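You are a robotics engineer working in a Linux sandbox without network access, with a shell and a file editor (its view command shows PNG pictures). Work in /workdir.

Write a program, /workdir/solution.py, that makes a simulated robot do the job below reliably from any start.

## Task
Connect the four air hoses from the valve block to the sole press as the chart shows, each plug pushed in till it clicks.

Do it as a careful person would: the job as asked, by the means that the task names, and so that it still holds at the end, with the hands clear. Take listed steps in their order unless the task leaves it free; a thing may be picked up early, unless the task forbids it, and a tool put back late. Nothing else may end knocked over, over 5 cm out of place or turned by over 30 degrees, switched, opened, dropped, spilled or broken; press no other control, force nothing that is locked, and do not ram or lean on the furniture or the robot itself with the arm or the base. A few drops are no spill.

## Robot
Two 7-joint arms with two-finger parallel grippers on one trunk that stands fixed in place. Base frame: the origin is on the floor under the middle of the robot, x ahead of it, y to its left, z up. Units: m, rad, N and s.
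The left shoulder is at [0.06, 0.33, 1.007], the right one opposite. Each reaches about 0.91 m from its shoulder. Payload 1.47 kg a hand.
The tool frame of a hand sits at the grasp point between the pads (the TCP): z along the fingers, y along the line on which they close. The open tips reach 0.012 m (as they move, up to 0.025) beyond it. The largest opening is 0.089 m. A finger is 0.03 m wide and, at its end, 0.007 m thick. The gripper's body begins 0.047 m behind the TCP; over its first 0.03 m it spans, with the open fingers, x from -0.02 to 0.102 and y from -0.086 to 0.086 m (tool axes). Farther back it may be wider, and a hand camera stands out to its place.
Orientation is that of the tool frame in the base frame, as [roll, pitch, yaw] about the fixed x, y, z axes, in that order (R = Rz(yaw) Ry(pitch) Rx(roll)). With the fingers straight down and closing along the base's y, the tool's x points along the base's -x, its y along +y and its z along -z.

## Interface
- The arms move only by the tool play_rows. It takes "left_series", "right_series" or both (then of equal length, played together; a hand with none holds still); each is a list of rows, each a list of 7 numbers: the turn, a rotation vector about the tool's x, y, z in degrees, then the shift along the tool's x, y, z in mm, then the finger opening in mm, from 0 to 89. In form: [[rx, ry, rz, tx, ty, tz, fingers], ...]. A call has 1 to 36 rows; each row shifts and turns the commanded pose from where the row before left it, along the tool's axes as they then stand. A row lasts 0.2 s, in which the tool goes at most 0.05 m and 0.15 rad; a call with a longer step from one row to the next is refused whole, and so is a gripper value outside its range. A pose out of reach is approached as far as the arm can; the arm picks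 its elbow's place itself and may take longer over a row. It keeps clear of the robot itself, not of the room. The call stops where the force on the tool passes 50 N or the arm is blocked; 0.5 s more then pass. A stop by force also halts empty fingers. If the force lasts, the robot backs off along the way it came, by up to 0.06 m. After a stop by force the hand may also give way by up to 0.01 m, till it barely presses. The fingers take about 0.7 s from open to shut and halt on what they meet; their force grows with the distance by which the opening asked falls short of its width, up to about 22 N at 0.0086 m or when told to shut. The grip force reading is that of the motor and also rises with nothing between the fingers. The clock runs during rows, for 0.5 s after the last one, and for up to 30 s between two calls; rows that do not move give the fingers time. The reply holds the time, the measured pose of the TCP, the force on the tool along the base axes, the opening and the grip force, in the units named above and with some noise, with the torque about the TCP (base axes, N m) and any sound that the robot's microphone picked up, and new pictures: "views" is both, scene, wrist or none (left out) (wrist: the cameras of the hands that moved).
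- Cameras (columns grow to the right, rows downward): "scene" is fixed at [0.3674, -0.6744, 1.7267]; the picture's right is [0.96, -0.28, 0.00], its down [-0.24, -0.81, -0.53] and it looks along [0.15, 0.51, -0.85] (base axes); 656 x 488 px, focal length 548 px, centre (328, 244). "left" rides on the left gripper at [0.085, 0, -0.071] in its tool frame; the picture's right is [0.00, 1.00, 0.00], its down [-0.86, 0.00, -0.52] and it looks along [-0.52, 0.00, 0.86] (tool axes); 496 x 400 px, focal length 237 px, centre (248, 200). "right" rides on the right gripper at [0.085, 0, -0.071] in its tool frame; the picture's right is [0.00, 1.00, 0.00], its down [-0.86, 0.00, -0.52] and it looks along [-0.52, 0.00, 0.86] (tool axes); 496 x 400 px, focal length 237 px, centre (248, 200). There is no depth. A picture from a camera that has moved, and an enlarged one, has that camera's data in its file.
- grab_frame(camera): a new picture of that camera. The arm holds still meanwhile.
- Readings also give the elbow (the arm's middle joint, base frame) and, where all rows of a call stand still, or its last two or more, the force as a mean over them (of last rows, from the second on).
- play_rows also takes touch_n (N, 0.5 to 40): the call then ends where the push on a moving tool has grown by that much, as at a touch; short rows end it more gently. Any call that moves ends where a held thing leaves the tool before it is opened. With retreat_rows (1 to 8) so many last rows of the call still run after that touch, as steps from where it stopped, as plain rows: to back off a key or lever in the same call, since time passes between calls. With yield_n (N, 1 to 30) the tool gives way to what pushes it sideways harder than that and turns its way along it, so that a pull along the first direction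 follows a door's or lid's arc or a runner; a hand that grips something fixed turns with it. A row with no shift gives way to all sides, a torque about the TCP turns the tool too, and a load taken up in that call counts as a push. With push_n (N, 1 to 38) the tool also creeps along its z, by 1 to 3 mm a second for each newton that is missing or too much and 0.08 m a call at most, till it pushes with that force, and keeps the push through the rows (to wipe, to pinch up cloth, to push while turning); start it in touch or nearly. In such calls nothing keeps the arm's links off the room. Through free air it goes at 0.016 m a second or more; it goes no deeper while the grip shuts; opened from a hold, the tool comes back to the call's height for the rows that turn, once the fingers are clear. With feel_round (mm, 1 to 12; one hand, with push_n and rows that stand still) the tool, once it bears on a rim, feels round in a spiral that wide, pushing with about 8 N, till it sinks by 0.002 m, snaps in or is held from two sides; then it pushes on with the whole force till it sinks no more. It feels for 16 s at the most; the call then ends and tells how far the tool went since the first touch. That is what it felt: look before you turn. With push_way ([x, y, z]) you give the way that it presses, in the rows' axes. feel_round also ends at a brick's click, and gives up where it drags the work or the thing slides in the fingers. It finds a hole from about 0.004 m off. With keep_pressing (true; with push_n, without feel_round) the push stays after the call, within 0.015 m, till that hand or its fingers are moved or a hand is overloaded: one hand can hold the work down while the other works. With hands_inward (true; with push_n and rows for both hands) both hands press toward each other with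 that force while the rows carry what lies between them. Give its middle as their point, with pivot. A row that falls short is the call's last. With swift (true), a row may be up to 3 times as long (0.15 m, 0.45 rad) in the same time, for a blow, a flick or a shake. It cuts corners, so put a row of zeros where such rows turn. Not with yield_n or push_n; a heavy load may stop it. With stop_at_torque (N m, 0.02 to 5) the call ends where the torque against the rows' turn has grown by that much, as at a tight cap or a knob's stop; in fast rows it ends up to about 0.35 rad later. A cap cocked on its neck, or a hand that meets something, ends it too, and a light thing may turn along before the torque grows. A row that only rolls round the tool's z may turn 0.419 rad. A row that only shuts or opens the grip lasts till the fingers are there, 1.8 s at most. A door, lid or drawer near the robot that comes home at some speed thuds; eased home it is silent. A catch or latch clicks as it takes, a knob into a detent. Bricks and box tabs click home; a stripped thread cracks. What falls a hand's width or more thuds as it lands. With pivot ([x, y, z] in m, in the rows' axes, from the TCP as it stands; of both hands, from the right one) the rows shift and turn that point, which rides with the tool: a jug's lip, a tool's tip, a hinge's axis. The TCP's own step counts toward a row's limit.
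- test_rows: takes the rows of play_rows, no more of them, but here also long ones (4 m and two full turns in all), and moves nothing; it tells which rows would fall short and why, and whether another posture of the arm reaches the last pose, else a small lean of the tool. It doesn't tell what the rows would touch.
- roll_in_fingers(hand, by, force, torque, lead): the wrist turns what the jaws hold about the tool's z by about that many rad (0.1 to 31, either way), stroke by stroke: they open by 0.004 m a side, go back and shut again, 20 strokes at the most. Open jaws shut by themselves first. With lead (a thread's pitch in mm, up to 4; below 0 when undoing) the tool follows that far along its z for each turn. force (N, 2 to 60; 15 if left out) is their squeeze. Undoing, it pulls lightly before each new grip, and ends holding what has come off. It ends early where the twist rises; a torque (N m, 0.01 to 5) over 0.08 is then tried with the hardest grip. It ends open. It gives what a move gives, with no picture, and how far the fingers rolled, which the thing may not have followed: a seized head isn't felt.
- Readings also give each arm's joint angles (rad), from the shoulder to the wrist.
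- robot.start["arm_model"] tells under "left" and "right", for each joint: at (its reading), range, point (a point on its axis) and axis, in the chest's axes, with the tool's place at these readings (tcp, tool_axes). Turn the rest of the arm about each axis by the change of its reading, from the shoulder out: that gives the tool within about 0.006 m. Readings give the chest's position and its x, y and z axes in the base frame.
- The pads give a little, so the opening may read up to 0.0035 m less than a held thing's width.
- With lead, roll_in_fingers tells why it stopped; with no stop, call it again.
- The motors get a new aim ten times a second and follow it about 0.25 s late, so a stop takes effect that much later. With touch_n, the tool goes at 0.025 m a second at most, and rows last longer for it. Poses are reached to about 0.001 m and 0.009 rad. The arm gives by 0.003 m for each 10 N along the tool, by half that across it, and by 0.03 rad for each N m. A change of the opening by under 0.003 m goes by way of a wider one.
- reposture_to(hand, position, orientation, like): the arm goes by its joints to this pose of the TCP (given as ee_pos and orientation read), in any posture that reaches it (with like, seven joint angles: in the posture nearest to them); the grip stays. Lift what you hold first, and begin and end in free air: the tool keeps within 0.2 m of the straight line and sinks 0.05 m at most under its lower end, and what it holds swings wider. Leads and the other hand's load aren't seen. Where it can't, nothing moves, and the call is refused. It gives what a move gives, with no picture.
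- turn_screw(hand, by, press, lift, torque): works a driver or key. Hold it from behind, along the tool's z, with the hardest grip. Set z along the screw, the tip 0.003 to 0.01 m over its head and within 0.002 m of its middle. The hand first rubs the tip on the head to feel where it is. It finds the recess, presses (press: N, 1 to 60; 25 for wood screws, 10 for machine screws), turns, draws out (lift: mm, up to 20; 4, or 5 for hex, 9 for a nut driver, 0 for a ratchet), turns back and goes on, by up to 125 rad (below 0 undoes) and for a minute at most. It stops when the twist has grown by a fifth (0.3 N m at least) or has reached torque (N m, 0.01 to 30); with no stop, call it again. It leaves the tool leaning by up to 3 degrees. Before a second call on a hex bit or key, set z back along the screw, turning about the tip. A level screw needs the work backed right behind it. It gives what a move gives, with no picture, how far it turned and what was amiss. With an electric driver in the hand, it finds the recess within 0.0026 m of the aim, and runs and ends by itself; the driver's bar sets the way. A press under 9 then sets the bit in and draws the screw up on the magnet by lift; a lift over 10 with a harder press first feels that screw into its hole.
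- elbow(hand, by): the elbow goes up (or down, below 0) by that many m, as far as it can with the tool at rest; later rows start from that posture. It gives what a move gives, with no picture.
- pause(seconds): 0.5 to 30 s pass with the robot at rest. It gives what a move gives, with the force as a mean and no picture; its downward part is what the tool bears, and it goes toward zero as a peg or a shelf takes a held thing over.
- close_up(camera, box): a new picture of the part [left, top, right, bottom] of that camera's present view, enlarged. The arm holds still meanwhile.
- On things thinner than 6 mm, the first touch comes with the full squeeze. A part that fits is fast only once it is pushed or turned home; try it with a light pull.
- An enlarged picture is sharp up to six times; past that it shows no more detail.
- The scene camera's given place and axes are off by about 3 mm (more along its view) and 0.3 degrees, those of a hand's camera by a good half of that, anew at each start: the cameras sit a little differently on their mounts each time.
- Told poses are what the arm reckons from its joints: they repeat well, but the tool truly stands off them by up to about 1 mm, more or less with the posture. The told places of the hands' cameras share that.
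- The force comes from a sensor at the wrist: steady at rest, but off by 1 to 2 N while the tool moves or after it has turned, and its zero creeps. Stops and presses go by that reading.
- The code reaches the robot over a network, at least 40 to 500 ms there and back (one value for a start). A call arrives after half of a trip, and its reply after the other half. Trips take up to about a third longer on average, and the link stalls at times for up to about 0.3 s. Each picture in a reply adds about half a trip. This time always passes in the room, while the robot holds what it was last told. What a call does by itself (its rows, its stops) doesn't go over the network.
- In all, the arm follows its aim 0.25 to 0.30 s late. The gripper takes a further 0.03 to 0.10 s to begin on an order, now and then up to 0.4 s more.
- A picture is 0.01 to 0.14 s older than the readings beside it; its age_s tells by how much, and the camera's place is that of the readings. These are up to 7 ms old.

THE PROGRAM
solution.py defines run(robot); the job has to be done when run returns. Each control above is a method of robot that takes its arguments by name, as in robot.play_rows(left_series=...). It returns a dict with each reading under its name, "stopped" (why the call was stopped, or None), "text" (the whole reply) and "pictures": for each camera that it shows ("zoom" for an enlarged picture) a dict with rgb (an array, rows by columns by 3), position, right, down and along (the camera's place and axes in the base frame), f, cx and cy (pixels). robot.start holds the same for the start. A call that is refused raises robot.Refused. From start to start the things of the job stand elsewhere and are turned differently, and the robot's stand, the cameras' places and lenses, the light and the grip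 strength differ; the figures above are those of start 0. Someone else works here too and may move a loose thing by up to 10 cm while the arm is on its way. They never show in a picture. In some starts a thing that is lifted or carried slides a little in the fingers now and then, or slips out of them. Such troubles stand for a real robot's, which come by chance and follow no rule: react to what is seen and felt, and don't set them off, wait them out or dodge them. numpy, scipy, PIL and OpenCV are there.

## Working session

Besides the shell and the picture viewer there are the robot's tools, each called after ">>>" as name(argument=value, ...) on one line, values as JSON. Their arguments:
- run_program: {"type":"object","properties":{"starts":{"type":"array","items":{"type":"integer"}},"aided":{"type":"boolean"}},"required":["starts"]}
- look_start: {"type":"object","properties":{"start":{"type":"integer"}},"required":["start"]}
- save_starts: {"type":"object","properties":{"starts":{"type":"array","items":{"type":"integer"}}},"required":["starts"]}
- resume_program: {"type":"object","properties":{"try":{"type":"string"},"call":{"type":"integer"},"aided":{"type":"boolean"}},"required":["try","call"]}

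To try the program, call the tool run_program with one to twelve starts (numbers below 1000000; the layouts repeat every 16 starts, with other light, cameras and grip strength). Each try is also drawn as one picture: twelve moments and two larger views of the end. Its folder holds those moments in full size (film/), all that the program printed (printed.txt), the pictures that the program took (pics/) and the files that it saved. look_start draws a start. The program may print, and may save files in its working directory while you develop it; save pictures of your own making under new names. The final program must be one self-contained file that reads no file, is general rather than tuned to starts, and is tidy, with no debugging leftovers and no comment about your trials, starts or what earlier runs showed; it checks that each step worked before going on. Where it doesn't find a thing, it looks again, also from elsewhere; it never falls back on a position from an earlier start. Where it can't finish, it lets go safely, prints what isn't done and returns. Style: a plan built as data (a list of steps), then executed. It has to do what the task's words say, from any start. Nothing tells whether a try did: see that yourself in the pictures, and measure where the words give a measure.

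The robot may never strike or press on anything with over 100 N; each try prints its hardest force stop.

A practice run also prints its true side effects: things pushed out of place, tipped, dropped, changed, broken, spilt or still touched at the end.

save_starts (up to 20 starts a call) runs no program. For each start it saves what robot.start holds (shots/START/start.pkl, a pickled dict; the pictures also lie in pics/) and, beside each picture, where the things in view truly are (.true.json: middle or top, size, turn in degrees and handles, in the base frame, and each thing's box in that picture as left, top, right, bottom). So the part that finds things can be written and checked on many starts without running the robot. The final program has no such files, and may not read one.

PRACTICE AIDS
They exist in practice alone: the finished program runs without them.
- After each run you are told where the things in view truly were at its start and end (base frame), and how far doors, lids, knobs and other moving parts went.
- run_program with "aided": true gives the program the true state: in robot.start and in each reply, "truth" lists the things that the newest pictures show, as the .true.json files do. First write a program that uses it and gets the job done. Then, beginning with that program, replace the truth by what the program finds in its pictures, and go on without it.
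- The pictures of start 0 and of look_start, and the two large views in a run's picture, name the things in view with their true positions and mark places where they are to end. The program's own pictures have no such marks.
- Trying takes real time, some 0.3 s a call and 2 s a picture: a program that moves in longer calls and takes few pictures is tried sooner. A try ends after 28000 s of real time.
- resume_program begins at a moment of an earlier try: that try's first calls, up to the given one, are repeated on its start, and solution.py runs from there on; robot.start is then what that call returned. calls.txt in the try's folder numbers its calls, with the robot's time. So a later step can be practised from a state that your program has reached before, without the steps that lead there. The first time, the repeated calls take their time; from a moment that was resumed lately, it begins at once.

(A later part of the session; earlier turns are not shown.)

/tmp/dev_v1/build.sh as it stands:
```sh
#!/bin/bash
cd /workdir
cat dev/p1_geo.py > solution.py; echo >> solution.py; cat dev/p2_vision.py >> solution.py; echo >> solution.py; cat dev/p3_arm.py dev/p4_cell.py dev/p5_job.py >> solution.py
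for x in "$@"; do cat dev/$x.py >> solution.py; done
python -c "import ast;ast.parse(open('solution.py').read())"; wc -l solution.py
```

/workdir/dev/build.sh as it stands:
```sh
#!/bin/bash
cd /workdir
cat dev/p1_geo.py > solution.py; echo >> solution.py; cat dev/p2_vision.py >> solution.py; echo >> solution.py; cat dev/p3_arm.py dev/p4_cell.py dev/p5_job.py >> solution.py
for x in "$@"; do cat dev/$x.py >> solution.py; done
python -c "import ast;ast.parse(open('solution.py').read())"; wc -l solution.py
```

```bash
cd /workdir && cat dev/p5_job.py; cat dev/hook.py dev/brief.sh
```

```text
# ---------------------------------------------------------------- the job

Step = namedtuple("Step", "colour port mate")      # mate: the port for the hose's other end

Plug = namedtuple("Plug", "place axes room")       # room: up to the nearest other hose

ROUNDS, TRIES = 2, 6
LIGHT_TOUCH, SNAG, RIM_PUSH, HARDEST_PUSH = 3.0, 7.0, 6.5, 19.0
ON_RIM, FLUSH = 0.0075, 0.0015                      # gaps between a plug's collar and its socket
NUDGES = [(0, 0), (0.0025, 0), (-0.0025, 0), (0, 0.002), (0, -0.002), (0.005, 0), (-0.005, 0)]


class Job:
    """What the robot knows of the job, and the actions that its steps are made of."""

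    def __init__(self, robot):
        self.robot = robot
        self.arms = [Arm(robot, name) for name in HANDS]
        self.bench = None
        self.last_seen = {colour: [] for colour in COLOURS}

    # Getting about.

    def nearest_arms(self, point):
        return sorted(self.arms, key=lambda arm: length(arm.shoulder - point))

    def travel(self, arm, postures):
        """Take the first of the postures that the arm can get to without sweeping over the bench."""
        for joints in postures:
            if self.bench is None or self.bench.arm_gap(arm, np.linspace(arm.joints, joints, 15)[1:]) > 0.03:
                if arm.reposture(joints):
                    return True
        return False

    def withdraw(self, arm):
        """Open the fingers and rise from among the hoses, by another way if one holds the hand."""
        if arm.opening < GRIP_OPENING:
            arm.grip(GRIP_OPENING)
        _, aside, ahead = arm.aim.axes.T
        free = shifted(arm.aim, -0.03 * ahead)
        for way in (-ahead, UP + ahead * (1, 1, 0), -3 * ahead * (1, 1, 0), UP + aside, UP - aside):
            out = shifted(free, 0.03 * way)
            inward = toward(heading(arm.shoulder - out.place)) * max(0, length(out.place - arm.shoulder) - 0.55)
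            high = shifted(out, inward / 2 + max(0, self.bench.level + STAGING + 0.02 - out.place[2]) * UP)
            if not arm.move(free, out, high, touch=SNAG):
                return
        raise Setback(f"the {arm.name} hand is caught")

    def park(self, *arms):
        """Put the hands aside, where their cameras overlook the bench."""
        for arm in arms:
            if self.bench and arm.pose.place[2] < self.bench.level + STAGING - 0.03:
                self.withdraw(arm)
            if arm.opening < WIDE_OPEN:
                arm.grip(WIDE_OPEN)
            out = np.sign(arm.shoulder[1])
            rest = looking(np.array([0.38, out * 0.47, 1.24]), np.array([0.43, out * 0.28, BENCH_GUESS]))
            if length(arm.pose.place - rest.place) > 0.02 and not self.travel(arm, arm.postures(rest)):
                arm.move(Pose((arm.aim.place + rest.place) / 2, arm.aim.axes))
                if not self.travel(arm, arm.postures(rest)):
                    raise Setback(f"the {arm.name} hand finds no way aside")

    def look_from(self, eye, target, span):
        """A picture of target, clear of the fingers, or None if no camera gets to eye."""
        for arm, other in itertools.permutations(self.nearest_arms(target)):
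            postures = arm.postures(looking(eye, target, 0.2))
            if postures:
                self.park(other)
                if self.travel(arm, postures):
                    return arm.look(target, span)
        return None

    # Looking the job over.

    def survey(self):
        """Measure the fixtures and return the chart's rows."""
        self.park(*self.arms)
        views = []
        for arm in self.arms:
            self.calibrate(arm)
            views += [arm.look(), View(arm.first_shot, arm.gains)]
        scene = self.robot.start["pictures"]["scene"]
        views.append(View(scene, grey_gains(scene["rgb"])))
        valves, press = self.find_fixture(VALVE_BLOCK, views), self.find_fixture(SOLE_PRESS, views)
        self.bench = Bench(valves, press)
        middle = (valves.place + press.place) / 2
        for aside, span in ((0.07, 0.8), (0.18, 0.7), (-0.05, 0.7), (0.35, 0.9), (-0.25, 0.9)):
            view = self.look_from(middle + (-0.13, aside, 0.42), middle + (0.3, aside, 0.13), span)
            rows = view and read_chart(view)
            if rows:
                return rows
        raise Setback("the chart can't be read")

    def calibrate(self, arm):
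        """Find how the hand's camera sits, holding the open fingers over the light bench top."""
        views = []
        for x, y in ((0.56, 0.4), (0.62, 0.25), (0.5, 0.12), (0.66, 0.45)):
            eye = np.array([x, y * np.sign(arm.shoulder[1]), 1.18])
            if self.travel(arm, arm.postures(looking(eye, eye + (0.06, 0, -0.44)))):
                views.append(arm.look())
                offset = mount_offset(views)
                if offset is not None:
                    arm.offset = offset
                    break
        self.park(arm)

    def find_fixture(self, fixture, views):
        more = (self.look_from(np.array([0.5, y, 1.2]), np.array([0.65, y, BENCH_GUESS]), 0.8) for y in (0.1, -0.2, 0.35, -0.45))
        for view in itertools.chain(views, filter(None, more)):
            rough = spot_fixture(view, fixture, BENCH_GUESS)
            close = rough and self.look_from(rough.place + (-0.09, 0, 0.41), rough.place + 0.06 * UP, 0.47)
            exact = close and measure_fixture(close, fixture, spot_fixture(close, fixture, BENCH_GUESS) or rough)
            if exact:
                return exact
        raise Setback(f"the {fixture['name']} isn't to be seen")

    def loose_plugs(self, view, colour, level):
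        """The plugs of this colour in a view, without the sockets and what is seated in them."""
        posts = np.array([port + rise * UP for name, port in self.bench.ports.items() for rise in (-0.01, 0, 0.02)
                          if (self.bench.plugged.get(name) == colour if rise > 0 else colour == "yellow")])
        return [self.with_room(view, colour, plug) for plug in spot_plugs(view, colour, level)
                if length(plug.place - self.bench.ports["HEEL"]) < 0.75
                and np.all(length(np.cross(posts.reshape(-1, 3) - view.eye, unit(plug.place - view.eye))) > 0.011)]

    def loose_ends(self, colour):
        return 2 - list(self.bench.plugged.values()).count(colour)

    def lying_beside(self, colour):
        return [other for other in COLOURS if other != colour and self.loose_ends(other)]

    def with_room(self, view, colour, plug):
        return Plug(plug.place, plug.axes, room_beside(view, plug, self.lying_beside(colour)))

    def bench_views(self, near, closely):
        """Pictures of the bench from the parked hands; closely, from over each part of it too."""
        front, back = ([placed(self.bench.strip, (x, y, 0)) for y in (0, 0.35, -0.35)] for x in (0, 0.24))
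        for spot in near + front + back:
            self.park(*self.arms)
            yield self.nearest_arms(spot)[0].look(spot, 0.5)
        for spot in front + back if closely else ():
            yield self.look_from(spot + (-0.1, 0, 0.44), spot, 0.5)

    def find_plugs(self, colour, closely=False):
        """The loose plugs of one hose; closely, each is confirmed and measured from nearby."""
        wanted, found, tried = self.loose_ends(colour), [], []
        for view in filter(None, self.bench_views([plug.place for plug in self.last_seen[colour]], closely)):
            for plug in self.loose_plugs(view, colour, self.bench.level + FLAT):
                if view.shows(plug.place, 25) and is_new(plug, tried + found) and len(found) < wanted:
                    tried.append(plug)
                    if closely or self.bench.gap(plug.place) < 0.005:
                        plug = self.examine(colour, plug, view.eye)
                    if plug and is_new(plug, found):
                        found.append(plug)
            if len(found) == wanted:
                break
        self.park(*self.arms)
        self.last_seen[colour] = found
        return found

    def examine(self, colour, rough, eye):
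        """The exact pose of a plug that was spotted from eye and may lie higher than it seemed."""
        spot = rough.place + 0.03 * unit(eye - rough.place)
        view = self.look_from(spot + (-0.05, 0, 0.33), spot, 0.17)
        return view and self.measure_plug(view, colour, rough, (0, 0.04, 0.08, -0.04))

    def measure_plug(self, view, colour, guess, rises=(0, 0.02, -0.02)):
        for rise in rises:
            plugs = self.loose_plugs(view, colour, guess.place[2] + rise)
            for rough in sorted(plugs, key=lambda plug: length(plug.place - guess.place))[:2]:
                plug = fit_plug(view, colour, rough)
                if plug:
                    return self.with_room(view, colour, plug)
        return None

    def inspect(self):
        """Strike the ports off the record in which no plug of the right colour is to be seen."""
        for fixture, pose in self.bench.fixtures:
            unseen = [name for name in fixture["ports"] if name in self.bench.plugged]
            for aside in (0, 0.1, -0.1):
                view = unseen and self.look_from(pose.place + (-0.27, aside, 0.37), pose.place + 0.08 * UP, 0.45)
                for name in list(unseen) if view else ():
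                    body = self.bench.ports[name] + np.linspace(COLLAR - BODY, COLLAR + BODY, 12)[:, None] * UP
                    if view.read(view.mask(self.bench.plugged[name]), body).mean() > 0.6:
                        unseen.remove(name)
            for name in unseen:
                del self.bench.plugged[name]
        self.park(*self.arms)

    # The plan.

    def plan(self, rows):
        """Two steps for each hose, from the press outward, so that no hand reaches over a hose to
        a valve. That end goes first which disturbs the other end less."""
        ports, steps = self.bench.ports, []
        for valve, colour, cylinder in sorted(rows, key=lambda row: length(ports[row[0]] - ports["HEEL"])):
            plugs = self.find_plugs(colour)
            pair = [Step(colour, valve, cylinder), Step(colour, cylinder, valve)]
            steps += sorted(pair, key=lambda step: self.disturbance(step, plugs))
        return steps

    def ends_for(self, step, plugs):
        """The plug for this step, if it is among these, and the place of the hose's other end."""
        lead = self.bench.ports[step.port] - self.bench.ports[step.mate]
        if len(plugs) == 2:
            tail, head = sorted(plugs, key=lambda plug: plug.place @ lead)
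            return head, tail.place
        if plugs and step.mate not in self.bench.plugged and plugs[0].axes[:, 2] @ lead < 0:
            return None, plugs[0].place
        return plugs[0] if plugs else None, self.bench.ports[step.mate]

    def disturbance(self, step, plugs):
        """A drawn tail follows the hose, but one that the springy hose pushes may leave the bench."""
        if len(plugs) < 2:
            return 0
        head, tail = self.ends_for(step, plugs)
        slack = length(head.place - tail) - ARCH_LOSS - length(self.bench.ports[step.port] - tail)
        room = np.clip(placed(inverse(self.bench.strip), tail)[0] + 0.1, 0, 0.09)
        return 10 * max(0, slack - room) + max(0, -slack)

    # Taking a plug and laying it down.

    def approach(self, colour, plug, route):
        """Bring the open fingers over a plug, looking at it on the way; returns it as it lies now."""
        arm, room = route.arm, 1
        arm.opening = GRIP_OPENING
        for rise, span, leeway in ((LOOKOUT, 0.22, 0.05), (0.03, 0.11, 0.015)):
            grasp = grasp_for(plug, route.lean)
            back = -0.4 * (rise - 0.03) * np.cross(grasp.axes[:, 1], -UP)
            arm.move(shifted(grasp, max(rise, LIFT) * UP + back), shifted(grasp, rise * UP + back), still=1)
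            before, plug = plug, self.measure_plug(arm.look(plug.place, span), colour, plug)
            if not plug or length(plug.place - before.place) > leeway or plug.axes[:, 2] @ before.axes[:, 2] < 0.85:
                raise Setback(f"the {colour} plug doesn't lie as it was seen")
            if not self.bench.can_grasp(grasp_for(plug, route.lean)):
                raise Setback(f"there is no room for the hand at the {colour} plug")
            room = min(room, plug.room)
        return plug._replace(room=room)

    def pinch(self, arm, grasp, deeper):
        """Lower the fingers to a grasp, or so much deeper as nothing is in their way, and shut them."""
        arm.settle(shifted(grasp, 0.017 * UP))
        touched = arm.move(shifted(arm.aim, -(0.017 + deeper) * UP), step=0.0015, touch=LIGHT_TOUCH)
        arm.move(shifted(arm.aim, (0.001 if touched else deeper / 3) * UP))
        arm.grip(0)
        if arm.empty:
            raise Setback(f"the {arm.name} fingers shut on nothing")

    def measure_held(self, arm, colour, held, view):
        plug = fit_plug(view, colour, compose(arm.pose, in_pads(held)), held=True)
        return compose(inverse(arm.pose), plug) if plug else in_pads(held)

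    def carry(self, arm, colour, poses):
        arm.move(*poses, step=0.03, swing=0.12, still=1)
        if not arm.holding:
            raise Setback(f"the {colour} plug slipped out of the fingers")

    def lay_down(self, arm, poses):
        """Follow the rest of the poses and set down what the hand holds. An empty hand is turned
        fingers down, so that no hose stays lying on it."""
        nearest = np.argmin([length(pose.place - arm.aim.place) + 0.1 * np.linalg.norm(pose.axes - arm.aim.axes) for pose in poses])
        arm.move(*poses[nearest:], step=0.03, swing=0.12, touch=2 * SNAG)
        if arm.empty:
            arm.move(Pose(arm.aim.place, axes_from(-UP, arm.aim.axes[:, 0])), still=2, touch=SNAG)
        else:
            arm.move(shifted(arm.aim, -(LIFT + 0.002) * UP), step=0.003, touch=LIGHT_TOUCH)

    def set_out(self, routes):
        """The first of the routes to whose beginning its arm gets, or None."""
        return next((route for route in routes if self.travel(route.arm, [route.joints])), None)

    def clutter(self, colour):
        """Points of the other hoses that lie on the bench."""
        view = self.nearest_arms(self.bench.strip.place)[0].look(self.bench.strip.place, 1.0)
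        masks = [view.mask(other) for other in self.lying_beside(colour)]
        return view.on_level(np.argwhere(masks)[:, :0:-1].reshape(-1, 2), self.bench.level)

    def lay_aside(self, step, plug, tail):
        """Move a plug that is hemmed in to the free strip; tells whether a hand could get at it."""
        lead = self.bench.ports[step.port] - self.bench.ports[step.mate]
        rests = self.bench.rests(plug, tail, lead, self.clutter(step.colour))
        route = self.set_out(self.bench.removals(self.arms, plug, rests))
        if route:
            plug = self.approach(step.colour, plug, route)
            depth, deeper = (GRIP_DEPTH, 0.003) if plug.room > FINGER_ROOM else (SHALLOW_GRIP, 0)
            self.pinch(route.arm, grasp_for(plug, route.lean, depth), deeper)
            self.lay_down(route.arm, route.poses)
        return route is not None

    def draw_out(self, step, tail):
        """Take a hose near the end whose plug can't be seen or got at, and draw it to the free strip."""
        lead = self.bench.ports[step.port] - self.bench.ports[step.mate]
        middle = np.r_[self.bench.strip.place[0] + 0.09, tail[1] + 0.5 * lead[1], self.bench.level + 0.03]
        views = [self.look_from(middle + eye, middle, 0.7) for eye in ((-0.2, 0, 0.42), (-0.06, 0.09, 0.45), (-0.06, -0.09, 0.45))]
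        self.park(*self.arms)
        if all(views):
            hoses = {colour: trace_hose(views, colour, self.bench.level) for colour in COLOURS}
            hoses = {colour: points[self.bench.gap(points) > 0.002] for colour, points in hoses.items()}
            own, others = hoses.pop(step.colour), np.concatenate(list(hoses.values()))
            for handle in hose_handles(own, tail):
                over = others[others[:, 2] > handle.place[2] - 0.015]
                if np.all(length((over - handle.place)[:, :2]) > 0.025):
                    route = self.set_out(self.bench.removals(self.arms, handle, self.bench.rests(handle, tail, 0.7 * lead, others)))
                    if route:
                        route.arm.opening = GRIP_OPENING
                        route.arm.move(shifted(grasp_for(handle, route.lean), 0.02 * UP), touch=SNAG)
                        self.pinch(route.arm, grasp_for(handle, route.lean), 0.003)
                        return self.lay_down(route.arm, route.poses)
        raise Setback(f"no hand can get at the loose end of the {step.colour} hose")

    # Plugging it in.

    def line_up(self, arm, step, held, side):
        """Bring the pin just over the socket; returns the socket's place and the plug's pose in the hand."""
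        socket, views = Pose(self.bench.ports[step.port], np.eye(3)), []
        places = [socket.place]
        for gap, span, reaches in ((HOVER - PIN_LENGTH, 0.15, (0.005, 0.003, 0.0015, 0.0008)),
                                   (0.007, 0.105, (0.002, 0.0012, 0.0007))):
            seat = seat_for(socket.place, held, side)
            if not self.bench.can_seat(seat, held):
                raise Setback(f"the {step.colour} plug sits badly in the fingers")
            self.carry(arm, step.colour, [shifted(seat, (gap + PIN_LENGTH) * UP)])
            views.append(arm.look(socket.place + (gap / 2 + 0.012) * UP, span))
            held = self.measure_held(arm, step.colour, held, views[-1])
            seen, support = fit_shape(views, "brass", socket_outline, socket, (0.003,) * 3 + (1e-4,) * 3, reaches)
            socket = seen if support > 0.35 else socket
            places.append(socket.place)
        # The camera is least sure along its view, so there the three measures vote.
        return socket.place + np.median((places - socket.place) @ toward(side)) * toward(side), held

    def push(self, arm, seat):
        """Push the plug down, giving way to side forces; tells whether it clicked."""
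        arm.move(arm.aim, still=2)
        free, inward = arm.force, toward(heading(arm.shoulder - seat.place))
        by, arm.heard = -(0.005 if arm.pose.place[2] - seat.place[2] > PIN_LENGTH else 0.003) * UP, ""
        for _ in range(20):
            arm.move(shifted(arm.aim, by), step=0.003, still=2)
            load, short = arm.force - free, arm.pose.place[2] - seat.place[2]
            most, feed = (RIM_PUSH, 0.0015) if short > ON_RIM else (HARDEST_PUSH, 0.0022)
            if "snap" in arm.heard or not arm.holding or short < -0.002 or load[2] > most:
                break
            by = np.r_[np.clip(0.00035 * load[:2], -0.001, 0.001), -feed] + 0.27 * feed * inward * (load[2] > 1.5)
        for _ in range(5):
            load = arm.force - free
            if length(load) > 2.5:
                arm.move(shifted(arm.aim, load * (0.0003, 0.0003, 0.0007) - 0.0002 * load[2] * inward), step=0.004, still=2)
        return "snap" in arm.heard

    def push_home(self, arm, colour, socket, held, side):
        """Push a lined-up plug in, with a deeper grip where it stops half way; tells whether it is home."""
        for _ in range(4):
            if self.push(arm, seat_for(socket, held, side)):
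                return True
            held = self.measure_held(arm, colour, held, arm.look(socket + 0.015 * UP, 0.1))
            plug = compose(arm.pose, held)
            gap = placed(plug, COLLAR * UP) - socket
            if gap[2] > ON_RIM or length(gap[:2]) > 0.004 or plug.axes[2, 2] > -0.97:
                break
            if gap[2] < FLUSH:
                return True
            arm.grip(GRIP_OPENING)
            socket, held = socket + gap * (1, 1, 0), held_at(np.arccos(held.axes[2, 2]), DEEPEST_GRIP)
            arm.settle(seat_for(socket + gap[2] * UP, held, side))
            arm.grip(0)
        return False

    def insert(self, arm, step, held, side):
        for nudge in NUDGES:
            socket, held = self.line_up(arm, step, held, side)
            socket = socket + turn(side * UP) @ np.r_[nudge, 0]
            arm.settle(seat_for(socket + (PIN_LENGTH + 0.002) * UP, held, side))
            if self.push_home(arm, step.colour, socket, held, side):
                return
            arm.move(shifted(arm.aim, 0.02 * UP), step=0.004)
        raise Setback(f"the {step.colour} plug didn't click into {step.port}")

    def connect(self, step, closely):
        """Take one end of a hose to its port and push it home."""
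        plugs = self.find_plugs(step.colour, closely)
        plug, tail = self.ends_for(step, plugs)
        free = plug and plug.room > FINGER_ROOM + 0.002 * closely
        route = free and self.set_out(self.bench.best_routes(self.arms, plug, step.port, tail))
        if not route:
            if closely and not (plug and self.lay_aside(step, plug, tail)):
                self.draw_out(step, tail)
            return
        arm, others, plug = route.arm, [other for other in plugs if other is not plug], self.approach(step.colour, plug, route)
        if plug.room < FINGER_ROOM - 0.002:
            raise Setback(f"another hose lies against the {step.colour} plug")
        self.pinch(arm, grasp_for(plug, route.lean), 0.006)
        held = compose(inverse(arm.pose), plug)
        way_back = [shifted(arm.aim, 0.001 * UP)]
        try:
            held = self.measure_held(arm, step.colour, held, arm.look(placed(arm.pose, held.place), 0.09))
            routes = self.bench.routes(arm, arm.joints, route.lean, self.bench.carries(arm.aim, held, step.port, tail))
            route = next((route for route in routes if arm.reaches(route.poses)), None)
            if route is None:
                raise Setback(f"the {arm.name} hand can't bring the {step.colour} plug to {step.port}")
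            way_back = route.poses[::-1]
            self.carry(arm, step.colour, route.poses)
            self.insert(arm, step, held, route.side)
        except (Setback, self.robot.Refused):
            self.lay_down(arm, way_back)
            raise
        self.bench.plugged[step.port], self.last_seen[step.colour] = step.colour, others

    def attempt(self, action, *details):
        """Do an action and clear the hands; a setback is reported instead of ending the job."""
        for deed in (lambda: action(*details), lambda: self.park(*self.arms)):
            try:
                deed()
            except (Setback, self.robot.Refused) as trouble:
                print(f"Setback: {trouble}.")


def run(robot):
    job = Job(robot)
    try:
        steps = job.plan(job.survey())
    except (Setback, robot.Refused) as trouble:
        print(f"No hose is connected: {trouble}.")
        return
    for _ in range(ROUNDS):
        for step, count in itertools.product(steps, range(TRIES)):
            if step.port not in job.bench.plugged:
                job.attempt(job.connect, step, count > 0)
        job.attempt(job.inspect)
        missing = [f"{step.colour} to {step.port}" for step in steps if step.port not in job.bench.plugged]
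        if not missing:
            print("All four hoses are connected.")
            return
    print("Not done: " + ", ".join(missing) + ".")


# ======== DEV HOOK
import time, functools, pickle, traceback
np.set_printoptions(precision=4, suppress=True, linewidth=200)
def _f(x):
    if isinstance(x, Plug): return 'P(%s z=%s room %.3f)' % (x.place, x.axes[:, 2].round(3), x.room)
    if isinstance(x, Pose): return 'P(%s z=%s)' % (x.place, x.axes[:, 2].round(3))
    if isinstance(x, Route): return 'R(%s c%.1f l%d s%d)' % (x.arm.name, x.cost, round(np.degrees(x.lean)), round(np.degrees(x.side or 0)))
    if isinstance(x, Arm): return x.name
    if isinstance(x, View): return 'view'
    if isinstance(x, (list, tuple)): return '[' + ', '.join(_f(y) for y in x[:4]) + ']'
    if isinstance(x, (float, np.floating)): return '%.4f' % x
    return str(x)
class _Link:
    n = 0; clock = 0; detail = False
    def __init__(s, r): s.r = r; s.start = r.start; s.Refused = r.Refused
    def __getattr__(s, k):
        def call(**a):
            _Link.n += 1
            try: r = getattr(s.r, k)(**a)
            except s.Refused as e: _Link.n -= 1; print('   #%d REFUSED' % _Link.n, k, e); raise
            _Link.clock = r.get('clock', _Link.clock)
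            if r.get('stopped') or r.get('heard') or 'short' in r['text']:
                print('   #%d' % _Link.n, k, r.get('stopped'), 'HEARD %s' % r['heard'] if r.get('heard') else '', [l for l in r['text'].split('\n') if 'short' in l])
            return r
        return call
def _trace(owner, name, args=()):
    f = getattr(owner, name) if owner else globals()[name]
    @functools.wraps(f)
    def g(*a, **k):
        r = f(*a, **k)
        print('  #%d t=%.0f' % (_Link.n, _Link.clock), name, *[_f(a[i]) for i in args], '->', _f(r)); return r
    setattr(owner, name, g) if owner else globals().__setitem__(name, g)
for _n, _a in dict(survey=(), find_fixture=(), find_plugs=(1,), measure_plug=(2,), push_home=(), lay_down=(), draw_out=(), measure_held=(), line_up=(), push=(), lay_aside=(), seat_gap=(), regrip=(), inspect=()).items():
    if hasattr(Job, _n): _trace(Job, _n, _a)
_trace(Bench, 'best_routes'); _trace(None, 'mount_offset'); _trace(Bench, 'removals'); _trace(Bench, 'rests')
_LOG = []
_fs = fit_shape
def fit_shape(views, colour, *a):
    r = _fs(views, colour, *a); _S.append(round(float(r[1]), 2))
    if colour == 'brass': print('     socket', r[0].place, _S.pop()); _LOG.append(('socket', _Link.n, a[1], r[0], views[-1].eye, views[-1].axes))
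    return r
_S = []
_fp = fit_plug
def fit_plug(view, colour, guess, *a, **k):
    _S.clear(); r = _fp(view, colour, guess, *a, **k); print('     supports', _S); _LOG.append(('plug', _Link.n, guess, r, view.eye, view.axes, colour, a, k)); return r
_mv = Arm.move
def _move(s, *g, **k):
    r = _mv(s, *g, **k)
    if _Link.detail:
        print('      aim-pose', ((s.aim.place - s.pose.place) * 1000).round(1), 'pos', s.pose.place, 'F', s.force, 'w', s.reading('grip_width'), s.reading('grip_force'))
        _LOG.append(('move', _Link.n, s.name, tuple(s.aim), tuple(s.pose), s.joints, s.force, s.reading('torque')))
    return r
Arm.move = _move
_gr = Arm.grip
def _grip(s, o):
    _gr(s, o)
    if o < .05: print('   #%d grip' % _Link.n, s.name, o, s.pose.place, 'w', s.reading('grip_width'), s.reading('grip_force'), 'q', s.joints.round(2))
Arm.grip = _grip
_pu = Job.push
def _push(s, *a):
    _Link.detail = True; _LOG.append(('push', _Link.n))
    try: return _pu(s, *a)
    finally: _Link.detail = False
Job.push = _push
_co = Job.connect
def _connect(s, step, *a):
    print('#%d t=%.0f STEP' % (_Link.n, _Link.clock), tuple(step))
    _LOG.append(('state', _Link.n, [tuple(p) for _, p in s.bench.fixtures], dict(s.bench.plugged), [(a.gains, a.offset) for a in s.arms], tuple(step)))
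    return _co(s, step, *a)
Job.connect = _connect
_run = run
def run(robot):
    t = time.time()
    try: _run(_Link(robot))
    finally:
        print('calls', _Link.n, 'clock', _Link.clock, 'real %.0f' % (time.time() - t))
        pickle.dump([[tuple(y)[:2] if isinstance(y, (Pose, Plug)) else y for y in x] for x in _LOG], open('log.pkl', 'wb'))
#!/bin/bash
# brief.sh RUNGLOB : the notable lines of tries
for d in /workdir/runs/$1*; do echo "== $d"; grep -E "STEP|Setback|REFUSED|HEARD|stopped|False|None$|Not done|All four|No hose|calls|Trace|Error|crowded -> True|removals|short" $d/printed.txt | grep -vE "None HEARD snap \[\]|as much as was asked.* got  \[\]|crowded -> False|inspect ->" | cut -c1-${2:-170} | awk '/STEP/{printf "%s %s%s%s ", $1,$4,$5,""; nl=1; next} {if(nl)print ""; nl=0; print}' | head -${3:-40}; done
```

```bash
cd /workdir && bash dev/build.sh hook
```

```text
1511 solution.py
```

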